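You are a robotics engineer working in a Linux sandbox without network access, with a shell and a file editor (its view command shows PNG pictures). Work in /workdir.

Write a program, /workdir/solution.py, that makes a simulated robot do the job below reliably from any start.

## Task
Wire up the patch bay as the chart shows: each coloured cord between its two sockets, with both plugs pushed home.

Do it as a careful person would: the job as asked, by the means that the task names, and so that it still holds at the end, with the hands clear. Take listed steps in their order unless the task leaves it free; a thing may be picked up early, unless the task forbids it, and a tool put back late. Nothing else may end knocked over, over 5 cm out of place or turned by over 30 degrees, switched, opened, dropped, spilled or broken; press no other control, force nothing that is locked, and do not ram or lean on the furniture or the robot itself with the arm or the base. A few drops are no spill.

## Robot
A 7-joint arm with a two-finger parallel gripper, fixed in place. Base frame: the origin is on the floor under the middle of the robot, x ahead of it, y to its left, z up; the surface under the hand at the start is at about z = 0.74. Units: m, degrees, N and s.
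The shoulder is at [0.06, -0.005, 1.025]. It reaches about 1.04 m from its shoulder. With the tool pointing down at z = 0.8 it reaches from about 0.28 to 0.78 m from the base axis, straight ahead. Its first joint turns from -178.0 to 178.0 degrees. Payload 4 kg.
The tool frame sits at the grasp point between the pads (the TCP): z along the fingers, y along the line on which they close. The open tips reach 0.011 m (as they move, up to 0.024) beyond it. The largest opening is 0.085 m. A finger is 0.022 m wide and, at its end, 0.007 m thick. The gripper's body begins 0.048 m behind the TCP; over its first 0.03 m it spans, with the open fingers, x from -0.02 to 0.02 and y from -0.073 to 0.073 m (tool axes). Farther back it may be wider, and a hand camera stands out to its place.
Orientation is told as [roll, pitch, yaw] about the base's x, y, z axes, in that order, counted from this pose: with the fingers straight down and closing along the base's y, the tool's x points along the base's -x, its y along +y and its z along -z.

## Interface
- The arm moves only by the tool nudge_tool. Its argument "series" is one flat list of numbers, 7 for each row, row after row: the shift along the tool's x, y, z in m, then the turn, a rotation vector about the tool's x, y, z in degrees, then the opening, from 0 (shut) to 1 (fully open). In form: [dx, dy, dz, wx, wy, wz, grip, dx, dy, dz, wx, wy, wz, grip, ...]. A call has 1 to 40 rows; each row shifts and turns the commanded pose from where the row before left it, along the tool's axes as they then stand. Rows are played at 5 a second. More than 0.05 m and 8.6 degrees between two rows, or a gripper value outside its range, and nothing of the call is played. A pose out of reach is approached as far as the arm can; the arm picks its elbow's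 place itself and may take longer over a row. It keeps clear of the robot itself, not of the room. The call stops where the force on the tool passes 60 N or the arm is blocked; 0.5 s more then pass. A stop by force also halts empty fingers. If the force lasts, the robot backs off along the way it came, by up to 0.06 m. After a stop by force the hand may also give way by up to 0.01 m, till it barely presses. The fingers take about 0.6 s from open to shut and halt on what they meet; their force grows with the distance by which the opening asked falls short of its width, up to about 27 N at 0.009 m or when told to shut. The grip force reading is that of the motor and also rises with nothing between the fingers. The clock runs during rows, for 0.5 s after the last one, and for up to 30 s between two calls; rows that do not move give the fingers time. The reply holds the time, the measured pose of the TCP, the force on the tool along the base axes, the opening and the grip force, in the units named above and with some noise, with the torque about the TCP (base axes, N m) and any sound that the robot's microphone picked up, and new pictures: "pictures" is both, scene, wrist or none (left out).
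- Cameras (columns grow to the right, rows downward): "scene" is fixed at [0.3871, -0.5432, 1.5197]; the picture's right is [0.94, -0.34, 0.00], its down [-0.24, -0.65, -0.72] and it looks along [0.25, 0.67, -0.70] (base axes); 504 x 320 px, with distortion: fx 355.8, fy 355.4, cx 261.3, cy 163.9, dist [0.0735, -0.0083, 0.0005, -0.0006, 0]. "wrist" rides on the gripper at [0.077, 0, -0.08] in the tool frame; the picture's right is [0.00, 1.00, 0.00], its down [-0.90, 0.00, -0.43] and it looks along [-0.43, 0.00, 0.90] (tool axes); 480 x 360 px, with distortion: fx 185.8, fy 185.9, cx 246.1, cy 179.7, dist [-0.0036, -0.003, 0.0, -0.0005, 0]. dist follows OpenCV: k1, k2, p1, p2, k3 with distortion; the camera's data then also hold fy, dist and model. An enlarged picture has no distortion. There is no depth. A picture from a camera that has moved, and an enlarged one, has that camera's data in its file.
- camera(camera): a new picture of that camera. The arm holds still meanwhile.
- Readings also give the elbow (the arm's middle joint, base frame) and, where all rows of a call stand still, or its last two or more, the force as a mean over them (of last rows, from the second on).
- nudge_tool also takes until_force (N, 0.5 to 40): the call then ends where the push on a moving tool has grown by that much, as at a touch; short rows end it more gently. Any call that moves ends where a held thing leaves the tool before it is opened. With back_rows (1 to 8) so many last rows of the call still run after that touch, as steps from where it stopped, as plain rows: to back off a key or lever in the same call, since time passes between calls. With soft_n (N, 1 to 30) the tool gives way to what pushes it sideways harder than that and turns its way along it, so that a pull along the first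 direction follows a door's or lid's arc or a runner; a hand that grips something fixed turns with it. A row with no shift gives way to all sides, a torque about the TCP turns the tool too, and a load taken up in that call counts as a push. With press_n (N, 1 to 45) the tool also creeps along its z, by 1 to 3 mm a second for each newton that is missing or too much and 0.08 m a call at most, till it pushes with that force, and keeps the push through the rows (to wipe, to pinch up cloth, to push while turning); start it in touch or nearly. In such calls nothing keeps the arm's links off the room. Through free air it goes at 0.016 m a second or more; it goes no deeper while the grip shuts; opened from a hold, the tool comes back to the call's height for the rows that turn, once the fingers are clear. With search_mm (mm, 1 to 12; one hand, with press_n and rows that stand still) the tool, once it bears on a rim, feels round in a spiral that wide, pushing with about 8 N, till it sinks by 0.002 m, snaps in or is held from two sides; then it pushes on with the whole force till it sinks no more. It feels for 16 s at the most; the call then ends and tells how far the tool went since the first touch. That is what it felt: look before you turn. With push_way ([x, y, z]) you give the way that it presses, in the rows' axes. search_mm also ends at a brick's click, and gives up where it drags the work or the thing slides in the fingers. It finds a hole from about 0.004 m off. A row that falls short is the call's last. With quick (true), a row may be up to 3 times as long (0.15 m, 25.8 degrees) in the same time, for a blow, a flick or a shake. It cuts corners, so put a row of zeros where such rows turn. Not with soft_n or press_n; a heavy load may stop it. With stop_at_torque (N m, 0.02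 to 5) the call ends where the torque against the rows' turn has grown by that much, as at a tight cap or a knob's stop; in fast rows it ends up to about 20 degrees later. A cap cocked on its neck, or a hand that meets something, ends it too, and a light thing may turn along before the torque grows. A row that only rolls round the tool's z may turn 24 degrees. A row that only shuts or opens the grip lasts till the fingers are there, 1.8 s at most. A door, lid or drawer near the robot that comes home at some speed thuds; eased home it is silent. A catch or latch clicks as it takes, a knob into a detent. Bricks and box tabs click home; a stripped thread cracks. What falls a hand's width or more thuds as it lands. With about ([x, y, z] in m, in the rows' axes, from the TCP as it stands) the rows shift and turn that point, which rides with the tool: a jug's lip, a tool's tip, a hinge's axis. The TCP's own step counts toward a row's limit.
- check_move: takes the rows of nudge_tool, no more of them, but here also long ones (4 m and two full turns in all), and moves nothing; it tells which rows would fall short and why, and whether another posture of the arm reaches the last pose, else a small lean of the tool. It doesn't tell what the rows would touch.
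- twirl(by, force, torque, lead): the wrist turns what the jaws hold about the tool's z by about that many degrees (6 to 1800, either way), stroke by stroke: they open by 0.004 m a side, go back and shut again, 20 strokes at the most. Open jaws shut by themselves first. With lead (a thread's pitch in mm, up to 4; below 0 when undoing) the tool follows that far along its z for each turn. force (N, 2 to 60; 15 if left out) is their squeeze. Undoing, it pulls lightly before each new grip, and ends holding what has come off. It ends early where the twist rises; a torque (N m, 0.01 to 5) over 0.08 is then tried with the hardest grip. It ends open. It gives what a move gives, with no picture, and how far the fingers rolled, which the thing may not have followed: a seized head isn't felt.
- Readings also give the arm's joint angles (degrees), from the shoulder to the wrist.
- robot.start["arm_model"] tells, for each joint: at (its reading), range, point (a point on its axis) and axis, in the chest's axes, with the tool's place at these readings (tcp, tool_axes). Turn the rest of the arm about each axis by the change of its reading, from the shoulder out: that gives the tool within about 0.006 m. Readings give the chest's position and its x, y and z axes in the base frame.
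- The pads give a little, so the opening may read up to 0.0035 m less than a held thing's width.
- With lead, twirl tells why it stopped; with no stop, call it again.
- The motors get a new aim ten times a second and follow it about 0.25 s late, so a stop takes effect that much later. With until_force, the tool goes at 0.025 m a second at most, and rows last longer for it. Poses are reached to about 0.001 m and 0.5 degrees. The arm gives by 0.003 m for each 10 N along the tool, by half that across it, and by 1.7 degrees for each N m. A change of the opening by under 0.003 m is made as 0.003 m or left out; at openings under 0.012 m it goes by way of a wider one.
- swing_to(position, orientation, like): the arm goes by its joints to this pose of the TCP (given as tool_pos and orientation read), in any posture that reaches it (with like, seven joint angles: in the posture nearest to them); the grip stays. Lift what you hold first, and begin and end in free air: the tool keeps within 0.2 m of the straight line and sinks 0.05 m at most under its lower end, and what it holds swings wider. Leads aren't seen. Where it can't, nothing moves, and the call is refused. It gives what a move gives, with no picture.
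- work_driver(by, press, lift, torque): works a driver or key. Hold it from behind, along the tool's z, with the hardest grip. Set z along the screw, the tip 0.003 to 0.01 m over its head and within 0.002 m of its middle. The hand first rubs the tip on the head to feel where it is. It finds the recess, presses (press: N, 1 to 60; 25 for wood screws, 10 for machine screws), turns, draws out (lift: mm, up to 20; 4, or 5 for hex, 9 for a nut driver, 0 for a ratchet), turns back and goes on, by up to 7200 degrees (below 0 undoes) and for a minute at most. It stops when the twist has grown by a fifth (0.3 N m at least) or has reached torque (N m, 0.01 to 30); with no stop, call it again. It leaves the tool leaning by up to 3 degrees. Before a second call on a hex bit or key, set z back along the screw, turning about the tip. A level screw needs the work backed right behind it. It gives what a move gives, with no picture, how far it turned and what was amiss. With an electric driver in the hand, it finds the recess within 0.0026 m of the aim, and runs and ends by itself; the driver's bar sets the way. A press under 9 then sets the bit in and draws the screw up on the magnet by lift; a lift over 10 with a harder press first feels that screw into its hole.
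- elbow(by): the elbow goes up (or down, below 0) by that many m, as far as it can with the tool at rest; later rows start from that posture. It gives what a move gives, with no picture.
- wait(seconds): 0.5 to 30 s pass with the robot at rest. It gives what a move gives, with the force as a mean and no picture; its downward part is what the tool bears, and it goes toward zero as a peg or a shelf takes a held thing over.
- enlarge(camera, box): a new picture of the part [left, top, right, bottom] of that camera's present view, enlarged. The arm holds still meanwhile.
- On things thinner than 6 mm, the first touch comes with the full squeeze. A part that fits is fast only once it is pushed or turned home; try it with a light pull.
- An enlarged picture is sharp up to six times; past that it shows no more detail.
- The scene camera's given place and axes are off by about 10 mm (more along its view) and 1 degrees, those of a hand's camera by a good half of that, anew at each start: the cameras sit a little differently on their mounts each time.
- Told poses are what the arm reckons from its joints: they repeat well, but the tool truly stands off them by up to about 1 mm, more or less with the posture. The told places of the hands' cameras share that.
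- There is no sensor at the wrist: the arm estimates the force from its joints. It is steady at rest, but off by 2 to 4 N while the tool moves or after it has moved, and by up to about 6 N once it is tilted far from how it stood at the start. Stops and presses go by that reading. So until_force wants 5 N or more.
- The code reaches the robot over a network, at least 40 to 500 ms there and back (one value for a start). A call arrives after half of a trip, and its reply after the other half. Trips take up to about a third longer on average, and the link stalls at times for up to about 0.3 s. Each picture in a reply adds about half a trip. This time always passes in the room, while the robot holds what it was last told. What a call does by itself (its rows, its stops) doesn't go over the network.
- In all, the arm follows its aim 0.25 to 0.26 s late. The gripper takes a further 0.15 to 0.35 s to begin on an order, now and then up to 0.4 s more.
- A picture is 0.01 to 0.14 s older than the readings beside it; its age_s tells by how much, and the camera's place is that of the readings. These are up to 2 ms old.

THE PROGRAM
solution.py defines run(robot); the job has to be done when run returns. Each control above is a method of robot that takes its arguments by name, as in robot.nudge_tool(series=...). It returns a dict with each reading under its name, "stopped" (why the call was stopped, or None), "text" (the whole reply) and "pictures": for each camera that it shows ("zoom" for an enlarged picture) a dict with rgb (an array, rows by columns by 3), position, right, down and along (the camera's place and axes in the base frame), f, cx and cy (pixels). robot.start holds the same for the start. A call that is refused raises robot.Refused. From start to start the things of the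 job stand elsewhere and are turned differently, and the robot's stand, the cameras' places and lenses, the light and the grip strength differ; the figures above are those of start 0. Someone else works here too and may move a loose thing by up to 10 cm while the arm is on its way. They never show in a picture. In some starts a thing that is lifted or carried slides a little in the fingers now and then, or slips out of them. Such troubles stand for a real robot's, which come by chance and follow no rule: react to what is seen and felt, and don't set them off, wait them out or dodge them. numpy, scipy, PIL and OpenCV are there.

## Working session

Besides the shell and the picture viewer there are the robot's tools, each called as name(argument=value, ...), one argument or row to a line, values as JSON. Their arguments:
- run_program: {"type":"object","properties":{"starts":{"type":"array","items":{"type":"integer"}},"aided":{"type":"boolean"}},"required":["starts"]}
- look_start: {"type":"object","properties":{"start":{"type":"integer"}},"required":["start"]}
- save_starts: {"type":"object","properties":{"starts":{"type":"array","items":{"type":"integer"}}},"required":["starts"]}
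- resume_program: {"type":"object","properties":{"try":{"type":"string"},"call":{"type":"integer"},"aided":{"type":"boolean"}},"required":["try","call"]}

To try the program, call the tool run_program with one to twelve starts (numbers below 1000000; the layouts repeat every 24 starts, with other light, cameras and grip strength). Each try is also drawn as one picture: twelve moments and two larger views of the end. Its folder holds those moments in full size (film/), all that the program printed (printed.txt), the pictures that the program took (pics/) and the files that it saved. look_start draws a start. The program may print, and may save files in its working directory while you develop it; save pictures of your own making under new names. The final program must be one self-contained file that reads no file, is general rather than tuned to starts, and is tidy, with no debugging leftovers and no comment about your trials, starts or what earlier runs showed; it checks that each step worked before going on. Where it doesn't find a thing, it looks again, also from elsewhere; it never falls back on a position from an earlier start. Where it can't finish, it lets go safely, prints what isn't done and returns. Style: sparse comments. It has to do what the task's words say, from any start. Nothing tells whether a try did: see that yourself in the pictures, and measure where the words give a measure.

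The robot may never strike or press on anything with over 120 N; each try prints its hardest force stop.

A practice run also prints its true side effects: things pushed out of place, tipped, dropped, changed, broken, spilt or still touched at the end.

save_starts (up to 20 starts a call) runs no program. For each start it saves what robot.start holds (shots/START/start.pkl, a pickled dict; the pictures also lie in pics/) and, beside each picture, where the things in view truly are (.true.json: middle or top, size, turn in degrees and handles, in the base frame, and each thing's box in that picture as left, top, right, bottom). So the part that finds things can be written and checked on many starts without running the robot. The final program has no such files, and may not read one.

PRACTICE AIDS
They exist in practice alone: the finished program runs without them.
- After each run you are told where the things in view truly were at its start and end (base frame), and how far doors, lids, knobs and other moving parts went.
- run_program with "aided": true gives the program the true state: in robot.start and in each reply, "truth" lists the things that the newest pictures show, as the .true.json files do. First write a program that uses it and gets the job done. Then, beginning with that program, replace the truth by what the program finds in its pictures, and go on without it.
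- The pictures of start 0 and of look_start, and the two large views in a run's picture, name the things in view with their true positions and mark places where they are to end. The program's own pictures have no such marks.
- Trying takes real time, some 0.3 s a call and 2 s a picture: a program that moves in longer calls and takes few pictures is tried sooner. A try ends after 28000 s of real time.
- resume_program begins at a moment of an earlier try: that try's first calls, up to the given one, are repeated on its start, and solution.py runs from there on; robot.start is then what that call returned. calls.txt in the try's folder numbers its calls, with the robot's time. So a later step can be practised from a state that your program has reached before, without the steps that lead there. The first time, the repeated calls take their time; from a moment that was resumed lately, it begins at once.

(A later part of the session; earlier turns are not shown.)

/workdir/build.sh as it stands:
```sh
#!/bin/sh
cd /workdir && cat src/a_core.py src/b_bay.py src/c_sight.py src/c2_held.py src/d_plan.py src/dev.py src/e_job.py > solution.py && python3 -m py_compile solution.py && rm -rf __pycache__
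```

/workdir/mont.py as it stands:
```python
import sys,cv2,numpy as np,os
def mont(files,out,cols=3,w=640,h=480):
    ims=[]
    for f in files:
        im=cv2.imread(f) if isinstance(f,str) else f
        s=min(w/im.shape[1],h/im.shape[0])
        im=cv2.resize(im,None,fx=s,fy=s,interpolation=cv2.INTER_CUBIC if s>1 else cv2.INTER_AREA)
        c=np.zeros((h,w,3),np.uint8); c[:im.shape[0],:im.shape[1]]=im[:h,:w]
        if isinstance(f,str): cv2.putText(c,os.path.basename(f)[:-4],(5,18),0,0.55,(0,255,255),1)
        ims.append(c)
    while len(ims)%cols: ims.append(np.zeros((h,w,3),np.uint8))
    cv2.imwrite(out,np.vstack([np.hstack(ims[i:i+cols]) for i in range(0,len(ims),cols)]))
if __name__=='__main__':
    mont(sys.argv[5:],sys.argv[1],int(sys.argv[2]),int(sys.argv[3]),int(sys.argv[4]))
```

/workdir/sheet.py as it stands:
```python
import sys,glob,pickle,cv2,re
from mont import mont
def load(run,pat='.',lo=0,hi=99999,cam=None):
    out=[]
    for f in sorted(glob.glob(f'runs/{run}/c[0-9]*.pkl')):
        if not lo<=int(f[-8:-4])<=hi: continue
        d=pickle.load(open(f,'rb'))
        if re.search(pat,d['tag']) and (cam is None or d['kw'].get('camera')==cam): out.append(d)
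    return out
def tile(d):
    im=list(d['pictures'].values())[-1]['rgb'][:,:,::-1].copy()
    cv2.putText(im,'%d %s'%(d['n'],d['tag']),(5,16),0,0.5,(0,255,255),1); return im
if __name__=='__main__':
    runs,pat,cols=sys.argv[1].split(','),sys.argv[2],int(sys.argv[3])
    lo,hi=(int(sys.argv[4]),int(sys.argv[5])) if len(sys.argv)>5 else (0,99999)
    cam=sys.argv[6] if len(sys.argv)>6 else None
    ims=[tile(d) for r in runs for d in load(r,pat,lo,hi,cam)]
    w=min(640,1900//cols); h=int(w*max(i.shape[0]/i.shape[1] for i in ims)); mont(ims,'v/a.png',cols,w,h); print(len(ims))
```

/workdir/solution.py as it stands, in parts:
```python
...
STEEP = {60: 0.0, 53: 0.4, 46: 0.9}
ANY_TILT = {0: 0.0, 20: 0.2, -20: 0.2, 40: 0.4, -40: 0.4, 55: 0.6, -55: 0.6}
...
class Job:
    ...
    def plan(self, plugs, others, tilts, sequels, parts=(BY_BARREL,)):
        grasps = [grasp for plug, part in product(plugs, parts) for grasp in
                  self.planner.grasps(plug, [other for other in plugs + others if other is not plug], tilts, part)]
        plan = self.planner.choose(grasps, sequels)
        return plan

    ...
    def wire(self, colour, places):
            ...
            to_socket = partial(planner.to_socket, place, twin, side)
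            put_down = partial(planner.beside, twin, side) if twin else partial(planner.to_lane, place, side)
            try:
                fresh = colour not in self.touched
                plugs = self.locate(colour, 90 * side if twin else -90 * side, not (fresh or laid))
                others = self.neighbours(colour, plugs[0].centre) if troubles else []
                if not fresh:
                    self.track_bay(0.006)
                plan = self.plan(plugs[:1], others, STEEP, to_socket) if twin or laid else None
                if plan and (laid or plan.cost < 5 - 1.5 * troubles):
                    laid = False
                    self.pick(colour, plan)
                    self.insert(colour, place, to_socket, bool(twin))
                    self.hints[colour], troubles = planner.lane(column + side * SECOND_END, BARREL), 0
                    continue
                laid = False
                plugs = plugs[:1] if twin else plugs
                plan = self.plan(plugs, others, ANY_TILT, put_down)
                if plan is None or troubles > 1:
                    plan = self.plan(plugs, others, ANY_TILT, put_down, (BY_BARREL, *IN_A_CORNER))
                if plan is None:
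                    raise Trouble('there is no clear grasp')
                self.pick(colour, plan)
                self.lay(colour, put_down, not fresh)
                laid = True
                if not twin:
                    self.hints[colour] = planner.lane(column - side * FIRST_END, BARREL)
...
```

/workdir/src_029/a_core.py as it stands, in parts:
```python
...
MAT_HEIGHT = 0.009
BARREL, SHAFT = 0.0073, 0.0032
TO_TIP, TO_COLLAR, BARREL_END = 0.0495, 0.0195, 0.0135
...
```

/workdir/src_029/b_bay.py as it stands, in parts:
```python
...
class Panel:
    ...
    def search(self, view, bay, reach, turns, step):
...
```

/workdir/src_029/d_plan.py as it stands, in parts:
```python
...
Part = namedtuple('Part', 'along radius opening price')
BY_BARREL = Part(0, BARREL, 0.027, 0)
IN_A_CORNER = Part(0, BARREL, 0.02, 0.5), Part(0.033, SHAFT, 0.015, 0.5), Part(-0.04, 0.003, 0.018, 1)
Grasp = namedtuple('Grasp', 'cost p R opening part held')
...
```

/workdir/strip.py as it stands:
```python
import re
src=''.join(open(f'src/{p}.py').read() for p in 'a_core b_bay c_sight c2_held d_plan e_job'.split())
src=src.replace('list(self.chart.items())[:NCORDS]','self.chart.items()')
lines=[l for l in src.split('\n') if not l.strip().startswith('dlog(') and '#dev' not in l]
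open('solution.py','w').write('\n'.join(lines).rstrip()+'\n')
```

View /workdir/v/a.png

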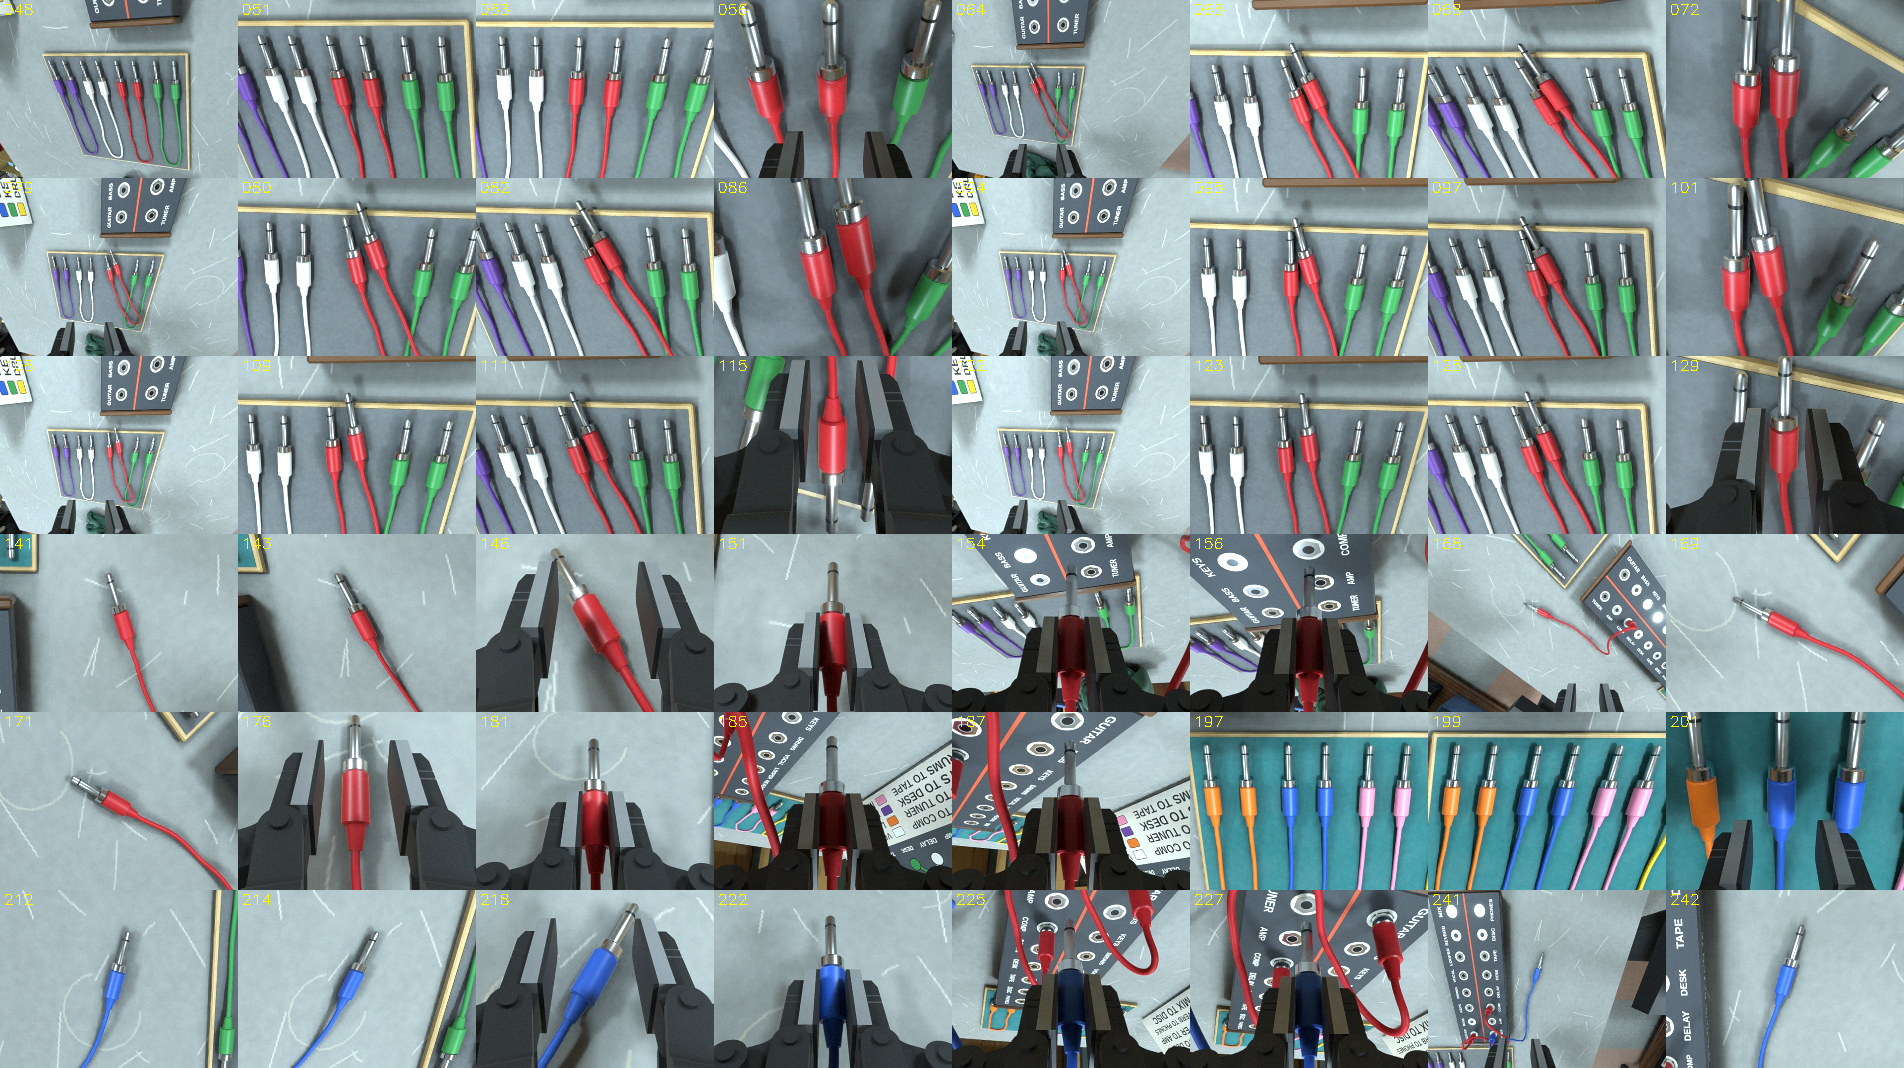

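```bash
cd /workdir; grep -h "closed to" runs/*/log.txt | sort | uniq -c | sort -rn | head; echo; cat src/dev.py | sed -n 1,40p | cut -c1-220; echo; grep -E "^plan [0-9]+ \(" runs/0{14,23,28}*/log.txt | python3 -c "
import sys,re,numpy as np
for l in sys.stdin:
    m=re.search(r'\[(.*?)\], \[(.*?)\]',l)
    c=np.array(eval(m.group(1))); a=np.array(eval(m.group(2)))
    if abs((c-[0,0,0.012])@a)>0.024: print(l.strip()[:140])
"
```

```text
      3 TROUBLE the fingers closed to 0.0032 m
      3 TROUBLE the fingers closed to 0.0000 m
      1 TROUBLE the fingers closed to 0.0272 m
      1 TROUBLE the fingers closed to 0.0244 m
      1 TROUBLE the fingers closed to 0.0228 m
      1 TROUBLE the fingers closed to 0.0204 m
      1 TROUBLE the fingers closed to 0.0200 m
      1 TROUBLE the fingers closed to 0.0196 m


import pickle, time
LOG=open('log.txt','a') if __name__!='offline' else None
def dlog(*a):
    if LOG is None: return
    print(*a,file=LOG,flush=True)
def context(s):
    j=s.__dict__.get('job')
    if j is not None and hasattr(j,'grey'): return dict(mount=j.hand.mount,bay=(j.bay.centre,j.bay.yaw),grey=j.grey,seated=dict(j.planner.seated),chart=j.planner.chart,hints=dict(j.hints))
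class Spy:
    def __init__(s, robot):
        s._r=robot; s.start=robot.start; s.Refused=robot.Refused; s.n=0; s.log=[]; s.t0=time.time(); s.last=robot.start; s.tag=''
    def __getattr__(s, name):
        if name in('job','reply'): raise AttributeError(name)
        fn=getattr(s._r,name)
        def call(**kw):
            t=time.time()
            try: r=fn(**kw)
            except s.Refused as e:
                dlog('   REFUSED',name,e); raise
            s.n+=1
            if 'tool_pos' in r and name not in('camera','enlarge'):
                s.last=r
                extra=[l for l in r['text'].split('\n') if l.split(':')[0] not in ('clock','tool_pos','orientation','wrist_force','moment','gripper_width','finger_force','joint angles','elbow','chest position','chest axe
                dlog('  #%d %s t=%.0f p=%s o=%s F=%s w=%.4f q=%s real %.0f/%.0f %s'%(s.n,name[:2],r['clock'],np.round(np.array(r['tool_pos'])*1000).astype(int).tolist(),np.round(r['orientation']).astype(int).tolist(),np.
            if r.get('pictures'):
                pickle.dump(dict(n=s.n,tag=s.tag,kw=kw,pictures=r['pictures'],truth=r.get('truth'),ctx=context(s),state={k:v for k,v in s.last.items() if k not in('pictures','truth','arm_model')}),open('c%04d.pkl'%s.n,'w
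                dlog('  #%d %s picture %s'%(s.n,name,s.tag))
            s.reply=r
            return r
        return call
def scene_zoom(robot,P,half):
    v=View(robot.start['pictures']['scene']); u=v.project(np.array(P,float)); h=half*v.f[0]/v.depth(np.array(P,float))
    box=[max(0,u[0]-h*1.575),max(0,u[1]-h),min(504,u[0]+h*1.575),min(320,u[1]+h)]
    return robot.enlarge(camera='scene',box=[int(b) for b in box])

def true_plugs(truth,colour,like):
    out=[]
    for t in truth or []:
        if t['name']==colour+' jack plug':

runs/014_start35/log.txt:plan 10 (4.43, 2.23, [-0.0137, -0.0, 0.0398], [0.57, -0.0, -0.82], False)
runs/023_start42/log.txt:plan 143 (1.31, 1.15, [0.0417, 0.0, 0.0177], [1.0, 0.0, 0.0], False)
runs/023_start42/log.txt:plan 143 (1.19, 1.15, [0.0417, -0.0, 0.0177], [1.0, 0.0, 0.0], False)
runs/023_start42/log.txt:plan 143 (1.39, 1.35, [0.0368, 0.0, 0.0347], [0.94, -0.0, 0.34], False)
runs/023_start42/log.txt:plan 142 (1.36, 1.35, [0.0412, -0.0, 0.0063], [0.94, 0.0, -0.34], False)
runs/023_start42/log.txt:plan 144 (1.64, 1.35, [0.0368, 0.0, 0.0347], [0.94, 0.0, 0.34], False)
runs/023_start42/log.txt:plan 172 (0.83, 0.82, [-0.0313, 0.0, 0.0177], [1.0, -0.0, 0.0], False)
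```

```bash
cd /workdir; grep -ohE "STOP.{0,60}|stopped.{0,50}" runs/0{14,23,28}*/log.txt | sed -E 's/[0-9.]+/N/g' | sort | uniq -c | sort -rn | head; grep -m3 -E "^  #.* nu " runs/028_start59/log.txt
```

```text
    791 stopped in row N: TOUCH
    230 stopped in row N: it sank and bears again, or is held fr
     34 stopped in row N: the held thing left the tool
      3 stopped in row N: the force on the tool passed its limit 
  #1 nu t=2 p=[520, 130, 1079] o=[0, 0, -20] F=[0, -1, 1] w=0.0853 q=[21, 23, 10, 71, -4, 86, 148] real 1/1 
  #4 nu t=6 p=[652, 118, 907] o=[0, 0, -15] F=[-1, 0, 2] w=0.0853 q=[16, 46, 10, 62, -8, 72, 158] real 1/4 
  #6 nu t=9 p=[646, 99, 924] o=[0, 5, -60] F=[0, -1, 0] w=0.0853 q=[15, 46, 18, 60, -18, 78, 122] real 1/6 
```

```bash
cd /workdir; grep -E -B4 -A2 "passed its limit" runs/0{14,23,28}*/log.txt | sed -E 's/q=\[[^]]*\] real [0-9/]+//' | cut -c1-210; echo; awk '/^plan 14[234] |^plan 172 /{c=16} c>0{print; c--}' runs/023_start42/log.txt | grep -vE "picture" | sed -E 's/q=\[[^]]*\] real [0-9/]+//' | cut -c1-150 | head -75
```

```text
runs/023_start33/log.txt-  #602 nu t=1437 p=[537, -17, 840] o=[0, -35, 74] F=[0, 0, -1] w=0.0132  stopped in row 6: TOUCH
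runs/023_start33/log.txt-touch [-0.1 -0.  16.9]
runs/023_start33/log.txt-  #603 nu t=1440 p=[536, -17, 825] o=[-1, -36, 75] F=[1, -1, 19] w=0.0132  
runs/023_start33/log.txt-  #604 nu t=1442 p=[536, -18, 814] o=[-1, -36, 75] F=[5, -2, 20] w=0.0132  
runs/023_start33/log.txt:  #605 nu t=1444 p=[536, -18, 812] o=[-1, -36, 75] F=[-1, 0, 0] w=0.0132  stops so far: 1, the hardest at 60 N | stopped in row 3: the force on the tool passed its limit at 60 N (the re
runs/023_start33/log.txt:  #606 nu t=1445 p=[536, -18, 812] o=[-2, -36, 75] F=[-2, 0, -2] w=0.0132  stops so far: 2, the hardest at 60 N | stopped in row 4: the force on the tool passed its limit at 60 N (the r
runs/023_start33/log.txt-  #607 nu t=1447 p=[536, -18, 812] o=[-2, -36, 75] F=[-3, 0, 5] w=0.0132  stops so far: 2, the hardest at 60 N
runs/023_start33/log.txt-pushed [ -0.8  -0.9 -10.1] 45 
--
runs/023_start41/log.txt-SHOULDER touch [-0.3  0.8  5.4] 0.0088 True
runs/023_start41/log.txt-  #685 nu t=1375 p=[571, 274, 846] o=[1, 1, -105] F=[-1, 0, 26] w=0.0088  
runs/023_start41/log.txt-  #686 nu t=1377 p=[571, 274, 846] o=[1, 1, -105] F=[-1, 0, 26] w=0.0092  
runs/023_start41/log.txt-  #687 nu t=1380 p=[570, 274, 844] o=[1, 1, -105] F=[-2, -2, 36] w=0.0092  
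runs/023_start41/log.txt:  #688 nu t=1380 p=[570, 274, 846] o=[1, 1, -105] F=[0, 0, 5] w=0.0088  stops so far: 1, the hardest at 74 N | stopped in row 2: the force on the tool passed its limit at 74 N (the read
runs/023_start41/log.txt-  #689 nu t=1382 p=[570, 275, 846] o=[1, 1, -105] F=[0, 0, 6] w=0.0088  stops so far: 1, the hardest at 74 N
runs/023_start41/log.txt-SHOULDER pushed [-1.2  2.1  2.5] 0.0088 

plan 143 (1.31, 1.15, [0.0417, 0.0, 0.0177], [1.0, 0.0, 0.0], False)
  #381 nu t=843 p=[567, -218, 807] o=[0, 0, -95] F=[-3, -1, 0] w=0.0180  
above 0.90[-67, -246, 16]84/0 [ 0.6 -0.   0. ]  err [0.1, 0.1, -0.1] 1 (true slope 0)
  #383 nu t=845 p=[566, -218, 774] o=[0, 0, -95] F=[-3, 0, -1] w=0.0180  
  #384 nu t=847 p=[566, -218, 774] o=[0, 0, -95] F=[-2, 1, 2] w=0.0032  
TROUBLE the fingers closed to 0.0032 m
  #386 nu t=848 p=[566, -218, 774] o=[0, 0, -95] F=[-2, 1, 1] w=0.0280  
  #387 nu t=857 p=[566, -218, 981] o=[0, 0, -95] F=[0, -1, 0] w=0.0280  
== orange (0, 1) twin None laid False
STATE 387 {'mount': [0.00133, -0.0002, 0.02182, -0.00179, 0.00207, 0.00763], 'bay': ([0.63377, 0.07032, 0.78465], 0.722), 'grey': [133.1509119158975, 
  #388 nu t=858 p=[640, -194, 1030] o=[0, 0, -90] F=[-3, 0, 0] w=0.0280  
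wide 0.85[-47, -248, 16]101/-29 0.82[-69, -249, 7]90/-29
plan 143 (1.19, 1.15, [0.0417, -0.0, 0.0177], [1.0, 0.0, 0.0], False)
  #394 nu t=869 p=[594, -219, 808] o=[0, 0, -85] F=[-3, -1, 1] w=0.0180  
above 0.89[-47, -246, 16]96/0 [-0.1  0.1  0. ]  err [-0.3, 0.8, -0.1] 0 (true slope 0)
  #396 nu t=872 p=[594, -218, 774] o=[0, 0, -85] F=[-2, 0, 1] w=0.0180  
  #397 nu t=873 p=[594, -218, 774] o=[0, 0, -85] F=[-2, 0, 2] w=0.0032  
TROUBLE the fingers closed to 0.0032 m
  #399 nu t=874 p=[594, -218, 774] o=[0, 0, -85] F=[-2, 0, 2] w=0.0280  
  #400 nu t=883 p=[593, -218, 981] o=[0, 0, -84] F=[-3, -1, 0] w=0.0280  
== orange (0, 1) twin None laid False
STATE 400 {'mount': [0.00133, -0.0002, 0.02182, -0.00179, 0.00207, 0.00763], 'bay': ([0.63377, 0.07032, 0.78465], 0.722), 'grey': [133.1509119158975, 
  #401 nu t=885 p=[642, -195, 1031] o=[0, 0, -90] F=[-4, 0, 0] w=0.0280  
wide 0.84[-47, -247, 16]95/0 0.82[-69, -248, 10]90/-29
plan 143 (1.39, 1.35, [0.0368, 0.0, 0.0347], [0.94, -0.0, 0.34], False)
  #407 nu t=896 p=[565, -223, 810] o=[0, 20, -96] F=[-3, 0, 0] w=0.0180  
above 0.90[-67, -247, 16]85/0 [ 0.6 -0.6  0. ]  err [0.1, -0.6, -0.1] 1 (true slope 0)
  #409 nu t=898 p=[566, -224, 776] o=[0, 20, -95] F=[-2, 0, 0] w=0.0180  
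  #410 nu t=900 p=[566, -224, 777] o=[0, 20, -95] F=[-2, 0, 0] w=0.0035  
  #411 nu t=902 p=[566, -224, 816] o=[0, 20, -95] F=[-3, 1, 0] w=0.0035  
TROUBLE the plug slipped out of the fingers
  #413 nu t=904 p=[566, -224, 816] o=[0, 20, -95] F=[-3, 1, 1] w=0.0275  
  #414 nu t=911 p=[566, -223, 981] o=[0, 20, -95] F=[-4, 2, 3] w=0.0275  
== orange (0, 1) twin None laid False
STATE 414 {'mount': [0.00133, -0.0002, 0.02182, -0.00179, 0.00207, 0.00763], 'bay': ([0.63377, 0.07032, 0.78465], 0.722), 'grey': [133.1509119158975, 
  #415 nu t=913 p=[642, -195, 1021] o=[0, 0, -90] F=[-2, 0, 0] w=0.0275  
wide 0.89[-71, -245, 7]88/0 0.88[-46, -248, 19]102/-29
plan 142 (1.36, 1.35, [0.0412, -0.0, 0.0063], [0.94, 0.0, -0.34], False)
  #421 nu t=924 p=[566, -211, 810] o=[0, -20, -92] F=[-1, 0, -1] w=0.0175  
above 0.90[-69, -244, 16]88/0 [0.1 0.7 0. ]  err [-0.0, 1.4, -0.1] 1 (true slope 0)
  #423 nu t=926 p=[567, -211, 776] o=[0, -20, -91] F=[-2, 1, 0] w=0.0175  
  #424 nu t=928 p=[567, -210, 776] o=[0, -20, -91] F=[-2, 0, -1] w=0.0032  
TROUBLE the fingers closed to 0.0032 m
  #426 nu t=929 p=[567, -210, 776] o=[0, -20, -91] F=[-2, 1, -1] w=0.0285  
  #427 nu t=938 p=[567, -210, 981] o=[0, -20, -91] F=[-2, -1, -2] w=0.0285  
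== orange (0, 1) twin None laid False
STATE 427 {'mount': [0.00133, -0.0002, 0.02182, -0.00179, 0.00207, 0.00763], 'bay': ([0.63377, 0.07032, 0.78465], 0.722), 'grey': [133.1509119158975, 
  #428 nu t=940 p=[639, -194, 1031] o=[0, 0, -90] F=[-2, -1, 0] w=0.0285  
wide 0.89[-71, -246, 7]88/0 0.85[-47, -248, 16]101/-29
plan 144 (1.64, 1.35, [0.0368, 0.0, 0.0347], [0.94, 0.0, 0.34], False)
  #434 nu t=950 p=[596, -224, 810] o=[0, 20, -83] F=[-4, -2, 2] w=0.0185  
above 0.92[-47, -247, 16]97/0 [ 0.3 -0.2  0. ]  err [-0.3, 0.5, -0.1] 1 (true slope 0)
  #436 nu t=953 p=[596, -223, 777] o=[0, 20, -82] F=[-2, 0, 1] w=0.0185  
  #437 nu t=954 p=[596, -223, 777] o=[0, 20, -82] F=[-2, -1, 1] w=0.0035  
  #438 nu t=956 p=[595, -223, 817] o=[0, 20, -82] F=[-2, 0, 0] w=0.0035  
TROUBLE the plug slipped out of the fingers
  #440 nu t=958 p=[595, -223, 817] o=[0, 20, -82] F=[-2, 0, 0] w=0.0275  
  #441 nu t=965 p=[595, -222, 981] o=[0, 20, -82] F=[-3, -1, 1] w=0.0275  
== orange (0, 1) twin None laid False
STATE 441 {'mount': [0.00133, -0.0002, 0.02182, -0.00179, 0.00207, 0.00763], 'bay': ([0.63377, 0.07032, 0.78465], 0.722), 'grey': [133.1509119158975, 
  #442 nu t=967 p=[661, -196, 1022] o=[0, 0, -90] F=[-3, 0, 1] w=0.0275  
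wide 0.89[-50, -246, 7]101/-29 0.89[-73, -245, 7]90/0
plan 172 (0.83, 0.82, [-0.0313, 0.0, 0.0177], [1.0, -0.0, 0.0], False)
  #448 nu t=976 p=[567, -144, 1010] o=[0, 0, -90] F=[-4, -1, 0] w=0.0145  
  #449 nu t=985 p=[566, -144, 808] o=[0, 0, -90] F=[-4, -1, 0] w=0.0145  
above 0.79[-70, -242, 16]91/0 [0.1 2.  0. ]  err [-0.7, 2.9, -0.1] 2 (true slope 0)
  #451 nu t=988 p=[567, -141, 774] o=[0, 0, -90] F=[-1, 0, 0] w=0.0145  
  #452 nu t=989 p=[566, -141, 774] o=[0, 0, -90] F=[-1, 0, 0] w=0.0060  
  #453 nu t=991 p=[567, -141, 814] o=[0, 0, -90] F=[-3, 0, 0] w=0.0060  
  #454 nu t=1016 p=[433, 120, 1107] o=[0, 0, -89] F=[-1, 2, 0] w=0.0060  
  #455 nu t=1020 p=[466, 391, 778] o=[0, 0, -89] F=[-2, -1, 0] w=0.0060  
  #456 nu t=1021 p=[466, 391, 768] o=[0, 0, -89] F=[-4, -1, 0] w=0.0060  
  #457 nu t=1022 p=[466, 391, 768] o=[0, 0, -89] F=[-4, -1, 0] w=0.0280  
  #458 nu t=1032 p=[466, 391, 982] o=[0, 0, -89] F=[-2, 0, 0] w=0.0280  
== orange (0, 1) twin None laid True
```

```bash
cd /workdir; python3 - <<'E'
p='src/d_plan.py'; s=open(p).read()
old="Part(-0.04, 0.003, 0.018, 1)"; assert old in s
open(p,'w').write(s.replace(old,"Part(-0.04, CORD, 0.018, 1)"))
p='src/a_core.py'; s=open(p).read()
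old="BARREL, SHAFT = 0.0073, 0.0032"; assert old in s
open(p,'w').write(s.replace(old,"BARREL, SHAFT, CORD = 0.0073, 0.0032, 0.0023"))
E
./build.sh; grep -n "NCORDS" solution.py; python3 - <<'E'
import re
p='/workdir/solution.py'; s=open(p).read()
s=re.sub(r'\nNCORDS *= *\d+','\nNCORDS=3',s)
old="                plan = self.plan(plugs[:1], others, STEEP, to_socket) if twin or laid else None\n"
assert old in s
s=s.replace(old,"                plan = self.plan(plugs[:1], others, STEEP, to_socket) if laid else None\n")
old="                plan = self.plan(plugs, others, ANY_TILT, put_down)\n"
assert old in s
s=s.replace(old,"                plan = self.plan(plugs, others, ANY_TILT, put_down, IN_A_CORNER[2:] if troubles < 2 else (BY_BARREL,))\n")
open(p,'w').write(s)
E
grep -n "NCORDS" solution.py; python3 -m py_compile solution.py; rm -rf __pycache__
```

```text
1256:NCORDS=8
1864:        return [colour for colour, places in list(self.chart.items())[:NCORDS]
1256:NCORDS=3
1864:        return [colour for colour, places in list(self.chart.items())[:NCORDS]
```

run_program(
  starts=[24,28,32,35],
  aided=true,
)

```text
start 24: the program ran to its end; ended at 826 s after 407 calls; force stops 0; side effects: none; picture: runs/030_start24/film.png
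truly, at the start (base frame, m): orange patch cord middle [0.539, -0.129, 0.752]; orange jack plug middle [0.522, -0.011, 0.756], turned -179.0 degrees; orange jack plug middle [0.556, -0.011, 0.756], turned -180.0 degrees; green patch cord middle [0.539, 0.589, 0.752]; green jack plug middle [0.522, 0.471, 0.756], turned 0.0 degrees; green jack plug middle [0.556, 0.471, 0.756], turned -1.0 degrees; red patch cord middle [0.613, 0.589, 0.752]; red jack plug middle [0.596, 0.471, 0.756], turned -1.0 degrees; red jack plug middle [0.63, 0.471, 0.756], turned -180.0 degrees; white patch cord middle [0.687, 0.589, 0.752]; white jack plug middle [0.67, 0.471, 0.756], turned 0.0 degrees; white jack plug middle [0.704, 0.471, 0.756], turned -1.0 degrees; purple patch cord middle [0.761, 0.589, 0.752]; purple jack plug middle [0.744, 0.471, 0.756], turned -1.0 degrees; purple jack plug middle [0.778, 0.471, 0.756], turned -180.0 degrees; blue patch cord middle [0.613, -0.129, 0.752]
truly, at the end (base frame, m): orange patch cord middle [0.539, -0.129, 0.752]; orange jack plug middle [0.522, -0.011, 0.756], turned -179.0 degrees; orange jack plug middle [0.556, -0.011, 0.756], turned 180.0 degrees; green patch cord middle [0.563, 0.282, 0.842]; green jack plug middle [0.604, 0.293, 0.792], turned 67.0 degrees; green jack plug middle [0.551, 0.217, 0.792], turned 113.0 degrees; red patch cord middle [0.537, 0.347, 0.829]; red jack plug middle [0.552, 0.293, 0.792], turned 51.0 degrees; red jack plug middle [0.604, 0.369, 0.792], turned -164.0 degrees; white patch cord middle [0.687, 0.589, 0.752]; white jack plug middle [0.67, 0.471, 0.756], turned 0.0 degrees; white jack plug middle [0.704, 0.471, 0.756], turned -1.0 degrees; purple patch cord middle [0.761, 0.589, 0.752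]; purple jack plug middle [0.744, 0.471, 0.756], turned -1.0 degrees; purple jack plug middle [0.778, 0.471, 0.756], turned -180.0 degrees; blue patch cord middle [0.607, 0.376, 0.893]
blue cord: the way was blocked
All cords are wired.

start 28: the program ran to its end; ended at 677 s after 314 calls; force stops 0; side effects: none; picture: runs/030_start28/film.png
truly, at the start (base frame, m): orange patch cord middle [0.589, -0.329, 0.752]; orange jack plug middle [0.572, -0.211, 0.756], turned -179.0 degrees; orange jack plug middle [0.606, -0.211, 0.756], turned -180.0 degrees; green patch cord middle [0.589, 0.389, 0.752]; green jack plug middle [0.572, 0.271, 0.756], turned 0.0 degrees; green jack plug middle [0.606, 0.271, 0.756], turned -1.0 degrees; red patch cord middle [0.663, 0.389, 0.752]; red jack plug middle [0.646, 0.271, 0.756], turned -1.0 degrees; red jack plug middle [0.68, 0.271, 0.756], turned -180.0 degrees; white patch cord middle [0.737, 0.389, 0.752]; white jack plug middle [0.72, 0.271, 0.756], turned 0.0 degrees; white jack plug middle [0.754, 0.271, 0.756], turned -1.0 degrees; purple patch cord middle [0.811, 0.389, 0.752]; purple jack plug middle [0.794, 0.271, 0.756], turned -1.0 degrees; purple jack plug middle [0.828, 0.271, 0.756], turned -180.0 degrees; blue patch cord middle [0.663, -0.329, 0.752]
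truly, at the end (base frame, m): orange jack plug middle [0.572, -0.211, 0.756], turned -177.0 degrees; orange jack plug middle [0.606, -0.211, 0.756], turned -127.0 degrees; green patch cord middle [0.659, 0.028, 0.863]; green jack plug middle [0.634, 0.089, 0.792], turned 112.0 degrees; green jack plug middle [0.581, 0.013, 0.792], turned -113.0 degrees; red patch cord middle [0.634, 0.103, 0.834]; red jack plug middle [0.582, 0.089, 0.792], turned 53.0 degrees; red jack plug middle [0.635, 0.165, 0.792], turned -83.0 degrees; white patch cord middle [0.737, 0.389, 0.752]; white jack plug middle [0.72, 0.271, 0.756], turned 0.0 degrees; white jack plug middle [0.754, 0.271, 0.756], turned -1.0 degrees; purple patch cord middle [0.811, 0.389, 0.752]; purple jack plug middle [0.794, 0.271, 0.756], turned -1.0 degrees; purple jack plug middle [0.828, 0.271, 0.756], turned -180.0 degrees; blue patch cord middle [0.642, 0.181, 0.88]; blue jack plug middle [0.583, 0.166, 0.792], turned 125.0 degrees
All cords are wired.

start 32: the program ran to its end; ended at 756 s after 317 calls; force stops 0; side effects: none; picture: runs/030_start32/film.png
truly, at the start (base frame, m): orange patch cord middle [0.589, -0.229, 0.752]; orange jack plug middle [0.572, -0.111, 0.756], turned -179.0 degrees; orange jack plug middle [0.606, -0.111, 0.756], turned -180.0 degrees; green patch cord middle [0.591, 0.505, 0.752]; green jack plug middle [0.574, 0.387, 0.756], turned 0.0 degrees; green jack plug middle [0.608, 0.387, 0.756], turned -1.0 degrees; red patch cord middle [0.665, 0.505, 0.752]; red jack plug middle [0.648, 0.387, 0.756], turned -1.0 degrees; red jack plug middle [0.682, 0.387, 0.756], turned -180.0 degrees; white patch cord middle [0.739, 0.505, 0.752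]; white jack plug middle [0.722, 0.387, 0.756], turned 0.0 degrees; white jack plug middle [0.756, 0.387, 0.756], turned -1.0 degrees; purple patch cord middle [0.813, 0.505, 0.752]; purple jack plug middle [0.796, 0.387, 0.756], turned -1.0 degrees; purple jack plug middle [0.83, 0.387, 0.756], turned -180.0 degrees; blue patch cord middle [0.663, -0.229, 0.752]
truly, at the end (base frame, m): orange patch cord middle [0.589, -0.229, 0.752]; orange jack plug middle [0.572, -0.111, 0.756], turned -1.0 degrees; orange jack plug middle [0.606, -0.111, 0.756], turned 180.0 degrees; green patch cord middle [0.618, 0.174, 0.846]; green jack plug middle [0.608, 0.109, 0.792], turned -69.0 degrees; green jack plug middle [0.663, 0.183, 0.792], turned -116.0 degrees; red patch cord middle [0.611, 0.245, 0.855]; red jack plug middle [0.611, 0.185, 0.792], turned 51.0 degrees; red jack plug middle [0.665, 0.259, 0.792], turned 139.0 degrees; white patch cord middle [0.739, 0.505, 0.752]; white jack plug middle [0.722, 0.387, 0.756], turned 0.0 degrees; white jack plug middle [0.756, 0.387, 0.756], turned -1.0 degrees; purple patch cord middle [0.813, 0.505, 0.752]; purple jack plug middle [0.796, 0.387, 0.756], turned -1.0 degrees; purple jack plug middle [0.83, 0.387, 0.756], turned -180.0 degrees; blue patch cord middle [0.649, 0.209, 0.827]
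All cords are wired.

start 35: the program ran to its end; ended at 804 s after 371 calls; force stops 0; side effects: none; picture: runs/030_start35/film.png
truly, at the start (base frame, m): orange patch cord middle [0.589, -0.229, 0.752]; orange jack plug middle [0.572, -0.111, 0.756], turned -179.0 degrees; orange jack plug middle [0.606, -0.111, 0.756], turned -180.0 degrees; green patch cord middle [0.586, 0.494, 0.752]; green jack plug middle [0.571, 0.376, 0.756], turned 1.0 degrees; green jack plug middle [0.605, 0.376, 0.756], turned 0.0 degrees; red patch cord middle [0.659, 0.496, 0.752]; red jack plug middle [0.645, 0.377, 0.756], turned 1.0 degrees; red jack plug middle [0.679, 0.378, 0.756], turned -179.0 degrees; white patch cord middle [0.734, 0.497, 0.752]; white jack plug middle [0.719, 0.379, 0.756], turned 1.0 degrees; white jack plug middle [0.753, 0.38, 0.756], turned 0.0 degrees; purple patch cord middle [0.807, 0.499, 0.752]; purple jack plug middle [0.793, 0.381, 0.756], turned 1.0 degrees; purple jack plug middle [0.827, 0.381, 0.756], turned -179.0 degrees; blue patch cord middle [0.663, -0.229, 0.752]
truly, at the end (base frame, m): orange patch cord middle [0.588, -0.229, 0.752]; orange jack plug middle [0.572, -0.111, 0.756], turned -2.0 degrees; orange jack plug middle [0.606, -0.111, 0.756], turned -180.0 degrees; green patch cord middle [0.632, 0.178, 0.823]; green jack plug middle [0.606, 0.104, 0.792], turned -105.0 degrees; green jack plug middle [0.656, 0.182, 0.792], turned -110.0 degrees; red patch cord middle [0.593, 0.232, 0.871]; red jack plug middle [0.603, 0.18, 0.792], turned 54.0 degrees; red jack plug middle [0.653, 0.258, 0.792], turned 144.0 degrees; white patch cord middle [0.734, 0.497, 0.752]; white jack plug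 middle [0.719, 0.379, 0.756], turned 1.0 degrees; white jack plug middle [0.753, 0.38, 0.756], turned 1.0 degrees; purple patch cord middle [0.807, 0.499, 0.752]; purple jack plug middle [0.793, 0.381, 0.756], turned 1.0 degrees; purple jack plug middle [0.827, 0.381, 0.756], turned -179.0 degrees; blue patch cord middle [0.646, 0.261, 0.902]
blue cord: the fingers met something beside the plug
blue cord: the fingers met something beside the plug
All cords are wired.
```

```bash
cd /workdir; for s in 24 28 32 35; do echo "-- $s"; python3 - $s <<'E'
import sys,re,numpy as np
out=[]
for l in open(f'runs/030_start{sys.argv[1]}/log.txt'):
    if l.startswith('=='): out.append('\n'+l.strip()[3:])
    elif l.startswith('plan') and '[' in l:
        m=re.search(r'\[(.*?)\], \[(.*?)\]',l); c=np.array(eval(m.group(1))); a=np.array(eval(m.group(2)))
        out.append('CORD' if abs((c-[0,0,0.012])@a)>0.024 else 'barrel')
    elif l.startswith(('TROUBLE','HOOKED','pushed','MISSED')): out.append(l.strip()[:45])
print(' | '.join(out))
E
done; python3 sheet.py 030_start24,030_start35 'scene laid|scene trouble' 5
```

```text
-- 24

red (0, 2) twin None laid False | CORD | 
red (0, 2) twin None laid True | barrel | pushed [-0.3 -0.1 -1.5] 25 snap | 
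red (1, 0) twin (0, 2) laid False | CORD | 
red (1, 0) twin (0, 2) laid True | barrel | pushed [-0.1  0.7 -1.4] 25 snap | 
blue (0, 0) twin None laid False | CORD | 
blue (0, 0) twin None laid True | barrel | pushed [-0.3  2.1 -2.3] 35 snap | 
blue (1, 1) twin (0, 0) laid False | CORD | 
blue (1, 1) twin (0, 0) laid True | CORD | 
blue (1, 1) twin (0, 0) laid True | CORD | 
blue (1, 1) twin (0, 0) laid True | CORD | 
blue (1, 1) twin (0, 0) laid True | barrel | TROUBLE the way was blocked | 
blue (1, 1) twin (0, 0) laid False | CORD | 
blue (1, 1) twin (0, 0) laid True | barrel | pushed [ 0.6 -1.   0.1] 25 snap | 
green (0, 4) twin None laid False | CORD | 
green (0, 4) twin None laid True | barrel | pushed [-0.  -0.1 -1.6] 25 snap | 
green (1, 2) twin (0, 4) laid False | CORD | 
green (1, 2) twin (0, 4) laid True | barrel | pushed [-0.5  0.8 -2. ] 25 snap
-- 28

red (0, 2) twin None laid False | CORD | 
red (0, 2) twin None laid True | barrel | pushed [-1.  -0.4 -1.3] 25 snap | 
red (1, 0) twin (0, 2) laid False | CORD | 
red (1, 0) twin (0, 2) laid True | barrel | pushed [-0.1  0.1 -2.2] 25 snap | 
blue (0, 0) twin None laid False | CORD | 
blue (0, 0) twin None laid True | barrel | pushed [-0.6  0.6 -1.8] 35 snap | 
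blue (1, 1) twin (0, 0) laid False | CORD | 
blue (1, 1) twin (0, 0) laid True | barrel | pushed [-0.3 -0.6 -1.2] 0 snap | 
green (0, 4) twin None laid False | CORD | 
green (0, 4) twin None laid True | barrel | pushed [-0.8 -0.6 -1.1] 25 snap | 
green (1, 2) twin (0, 4) laid False | CORD | 
green (1, 2) twin (0, 4) laid True | barrel | pushed [-0.4  0.  -1.4] 25 snap
-- 32

red (0, 2) twin None laid False | CORD | 
red (0, 2) twin None laid True | barrel | pushed [-0.4 -0.  -1.9] 25 snap | 
red (1, 0) twin (0, 2) laid False | CORD | 
red (1, 0) twin (0, 2) laid True | barrel | pushed [-1.5 -0.5 -1.7] 25 snap | 
blue (0, 0) twin None laid False | CORD | 
blue (0, 0) twin None laid True | barrel | pushed [-1.4  2.1 -0.3] 0 snap | 
blue (1, 1) twin (0, 0) laid False | CORD | 
blue (1, 1) twin (0, 0) laid True | CORD | 
blue (1, 1) twin (0, 0) laid True | barrel | pushed [-0.3 -0.4 -1.4] 25 snap | 
green (0, 4) twin None laid False | CORD | 
green (0, 4) twin None laid True | barrel | pushed [-0.5 -1.3 -0.7] 25 snap | 
green (1, 2) twin (0, 4) laid False | CORD | 
green (1, 2) twin (0, 4) laid True | barrel | pushed [-1.3 -0.6 -1.6] 0 snap
-- 35

red (0, 2) twin None laid False | CORD | 
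red (0, 2) twin None laid True | barrel | pushed [-0.5  0.7 -2.3] 25 snap | 
red (1, 0) twin (0, 2) laid False | CORD | 
red (1, 0) twin (0, 2) laid True | barrel | pushed [-0.5  0.6 -1.4] 0 snap | 
blue (0, 0) twin None laid False | CORD | 
blue (0, 0) twin None laid True | barrel | pushed [-0.8  0.3 -1. ] 35 snap | 
blue (1, 1) twin (0, 0) laid False | CORD | TROUBLE the fingers met something beside the  | 
blue (1, 1) twin (0, 0) laid False | CORD | TROUBLE the fingers met something beside the  | 
blue (1, 1) twin (0, 0) laid False | barrel | barrel | 
blue (1, 1) twin (0, 0) laid True | barrel | barrel | 
blue (1, 1) twin (0, 0) laid True | barrel | barrel | 
blue (1, 1) twin (0, 0) laid True | barrel | pushed [-0.1 -0.3 -0.3] 25 snap | 
green (0, 4) twin None laid False | CORD | 
green (0, 4) twin None laid True | barrel | pushed [-1.  -2.4 -1. ] 25 snap | 
green (1, 2) twin (0, 4) laid False | CORD | 
green (1, 2) twin (0, 4) laid True | barrel | pushed [-0.3  0.6 -1.7] 0 snap
21
```

View /workdir/v/a.png

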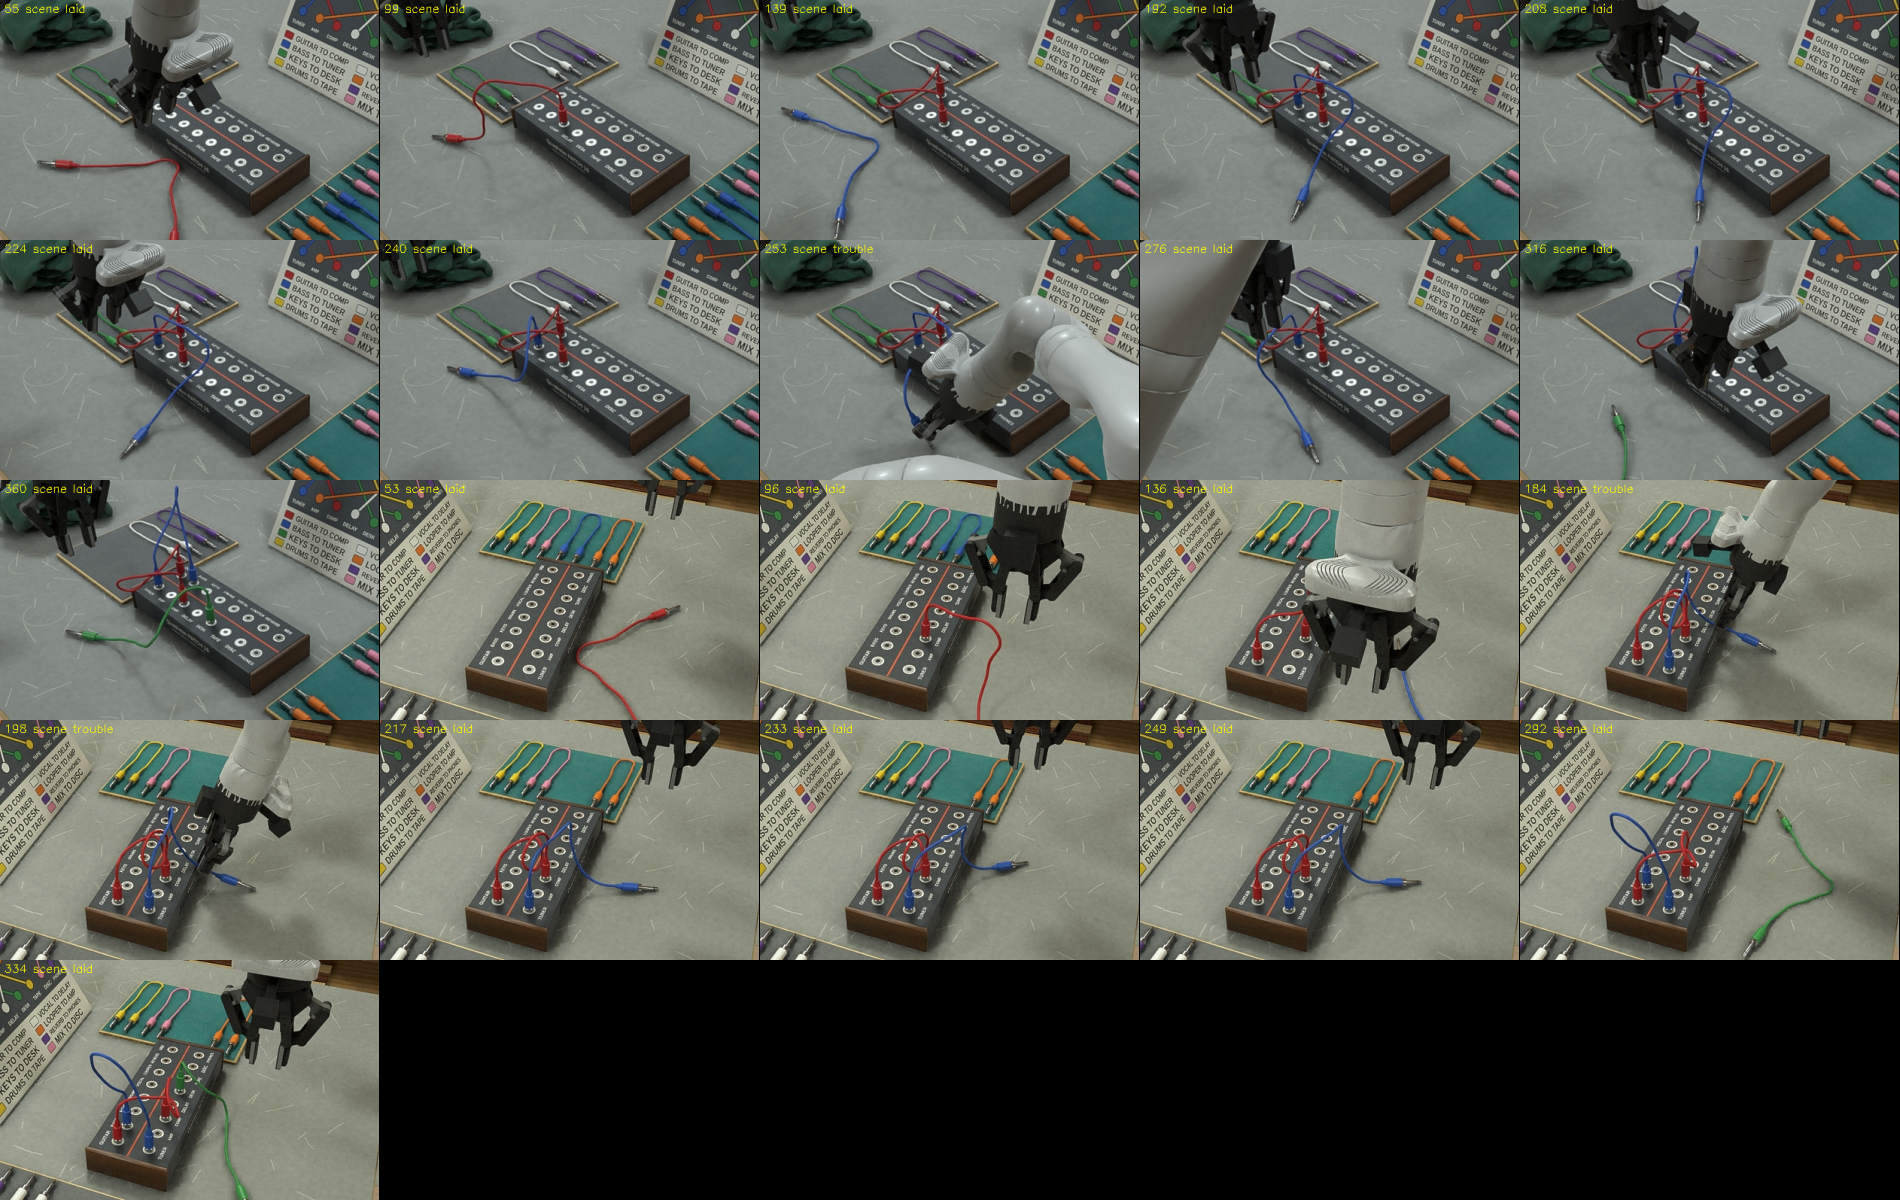

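```bash
cd /workdir; python3 strip.py; python3 -m py_compile solution.py; rm -rf __pycache__; diff solution_029.py solution.py; grep -cE "dlog|#dev|snap\(|Spy|NCORDS|open\(|truth|pickle" solution.py; cp solution.py solution_031.py; cp -r src src_031
```

```text
20c20
< BARREL, SHAFT = 0.0073, 0.0032
---
> BARREL, SHAFT, CORD = 0.0073, 0.0032, 0.0023
874c874
< IN_A_CORNER = Part(0, BARREL, 0.02, 0.5), Part(0.033, SHAFT, 0.015, 0.5), Part(-0.04, 0.003, 0.018, 1)
---
> IN_A_CORNER = Part(0, BARREL, 0.02, 0.5), Part(0.033, SHAFT, 0.015, 0.5), Part(-0.04, CORD, 0.018, 1)
0
```

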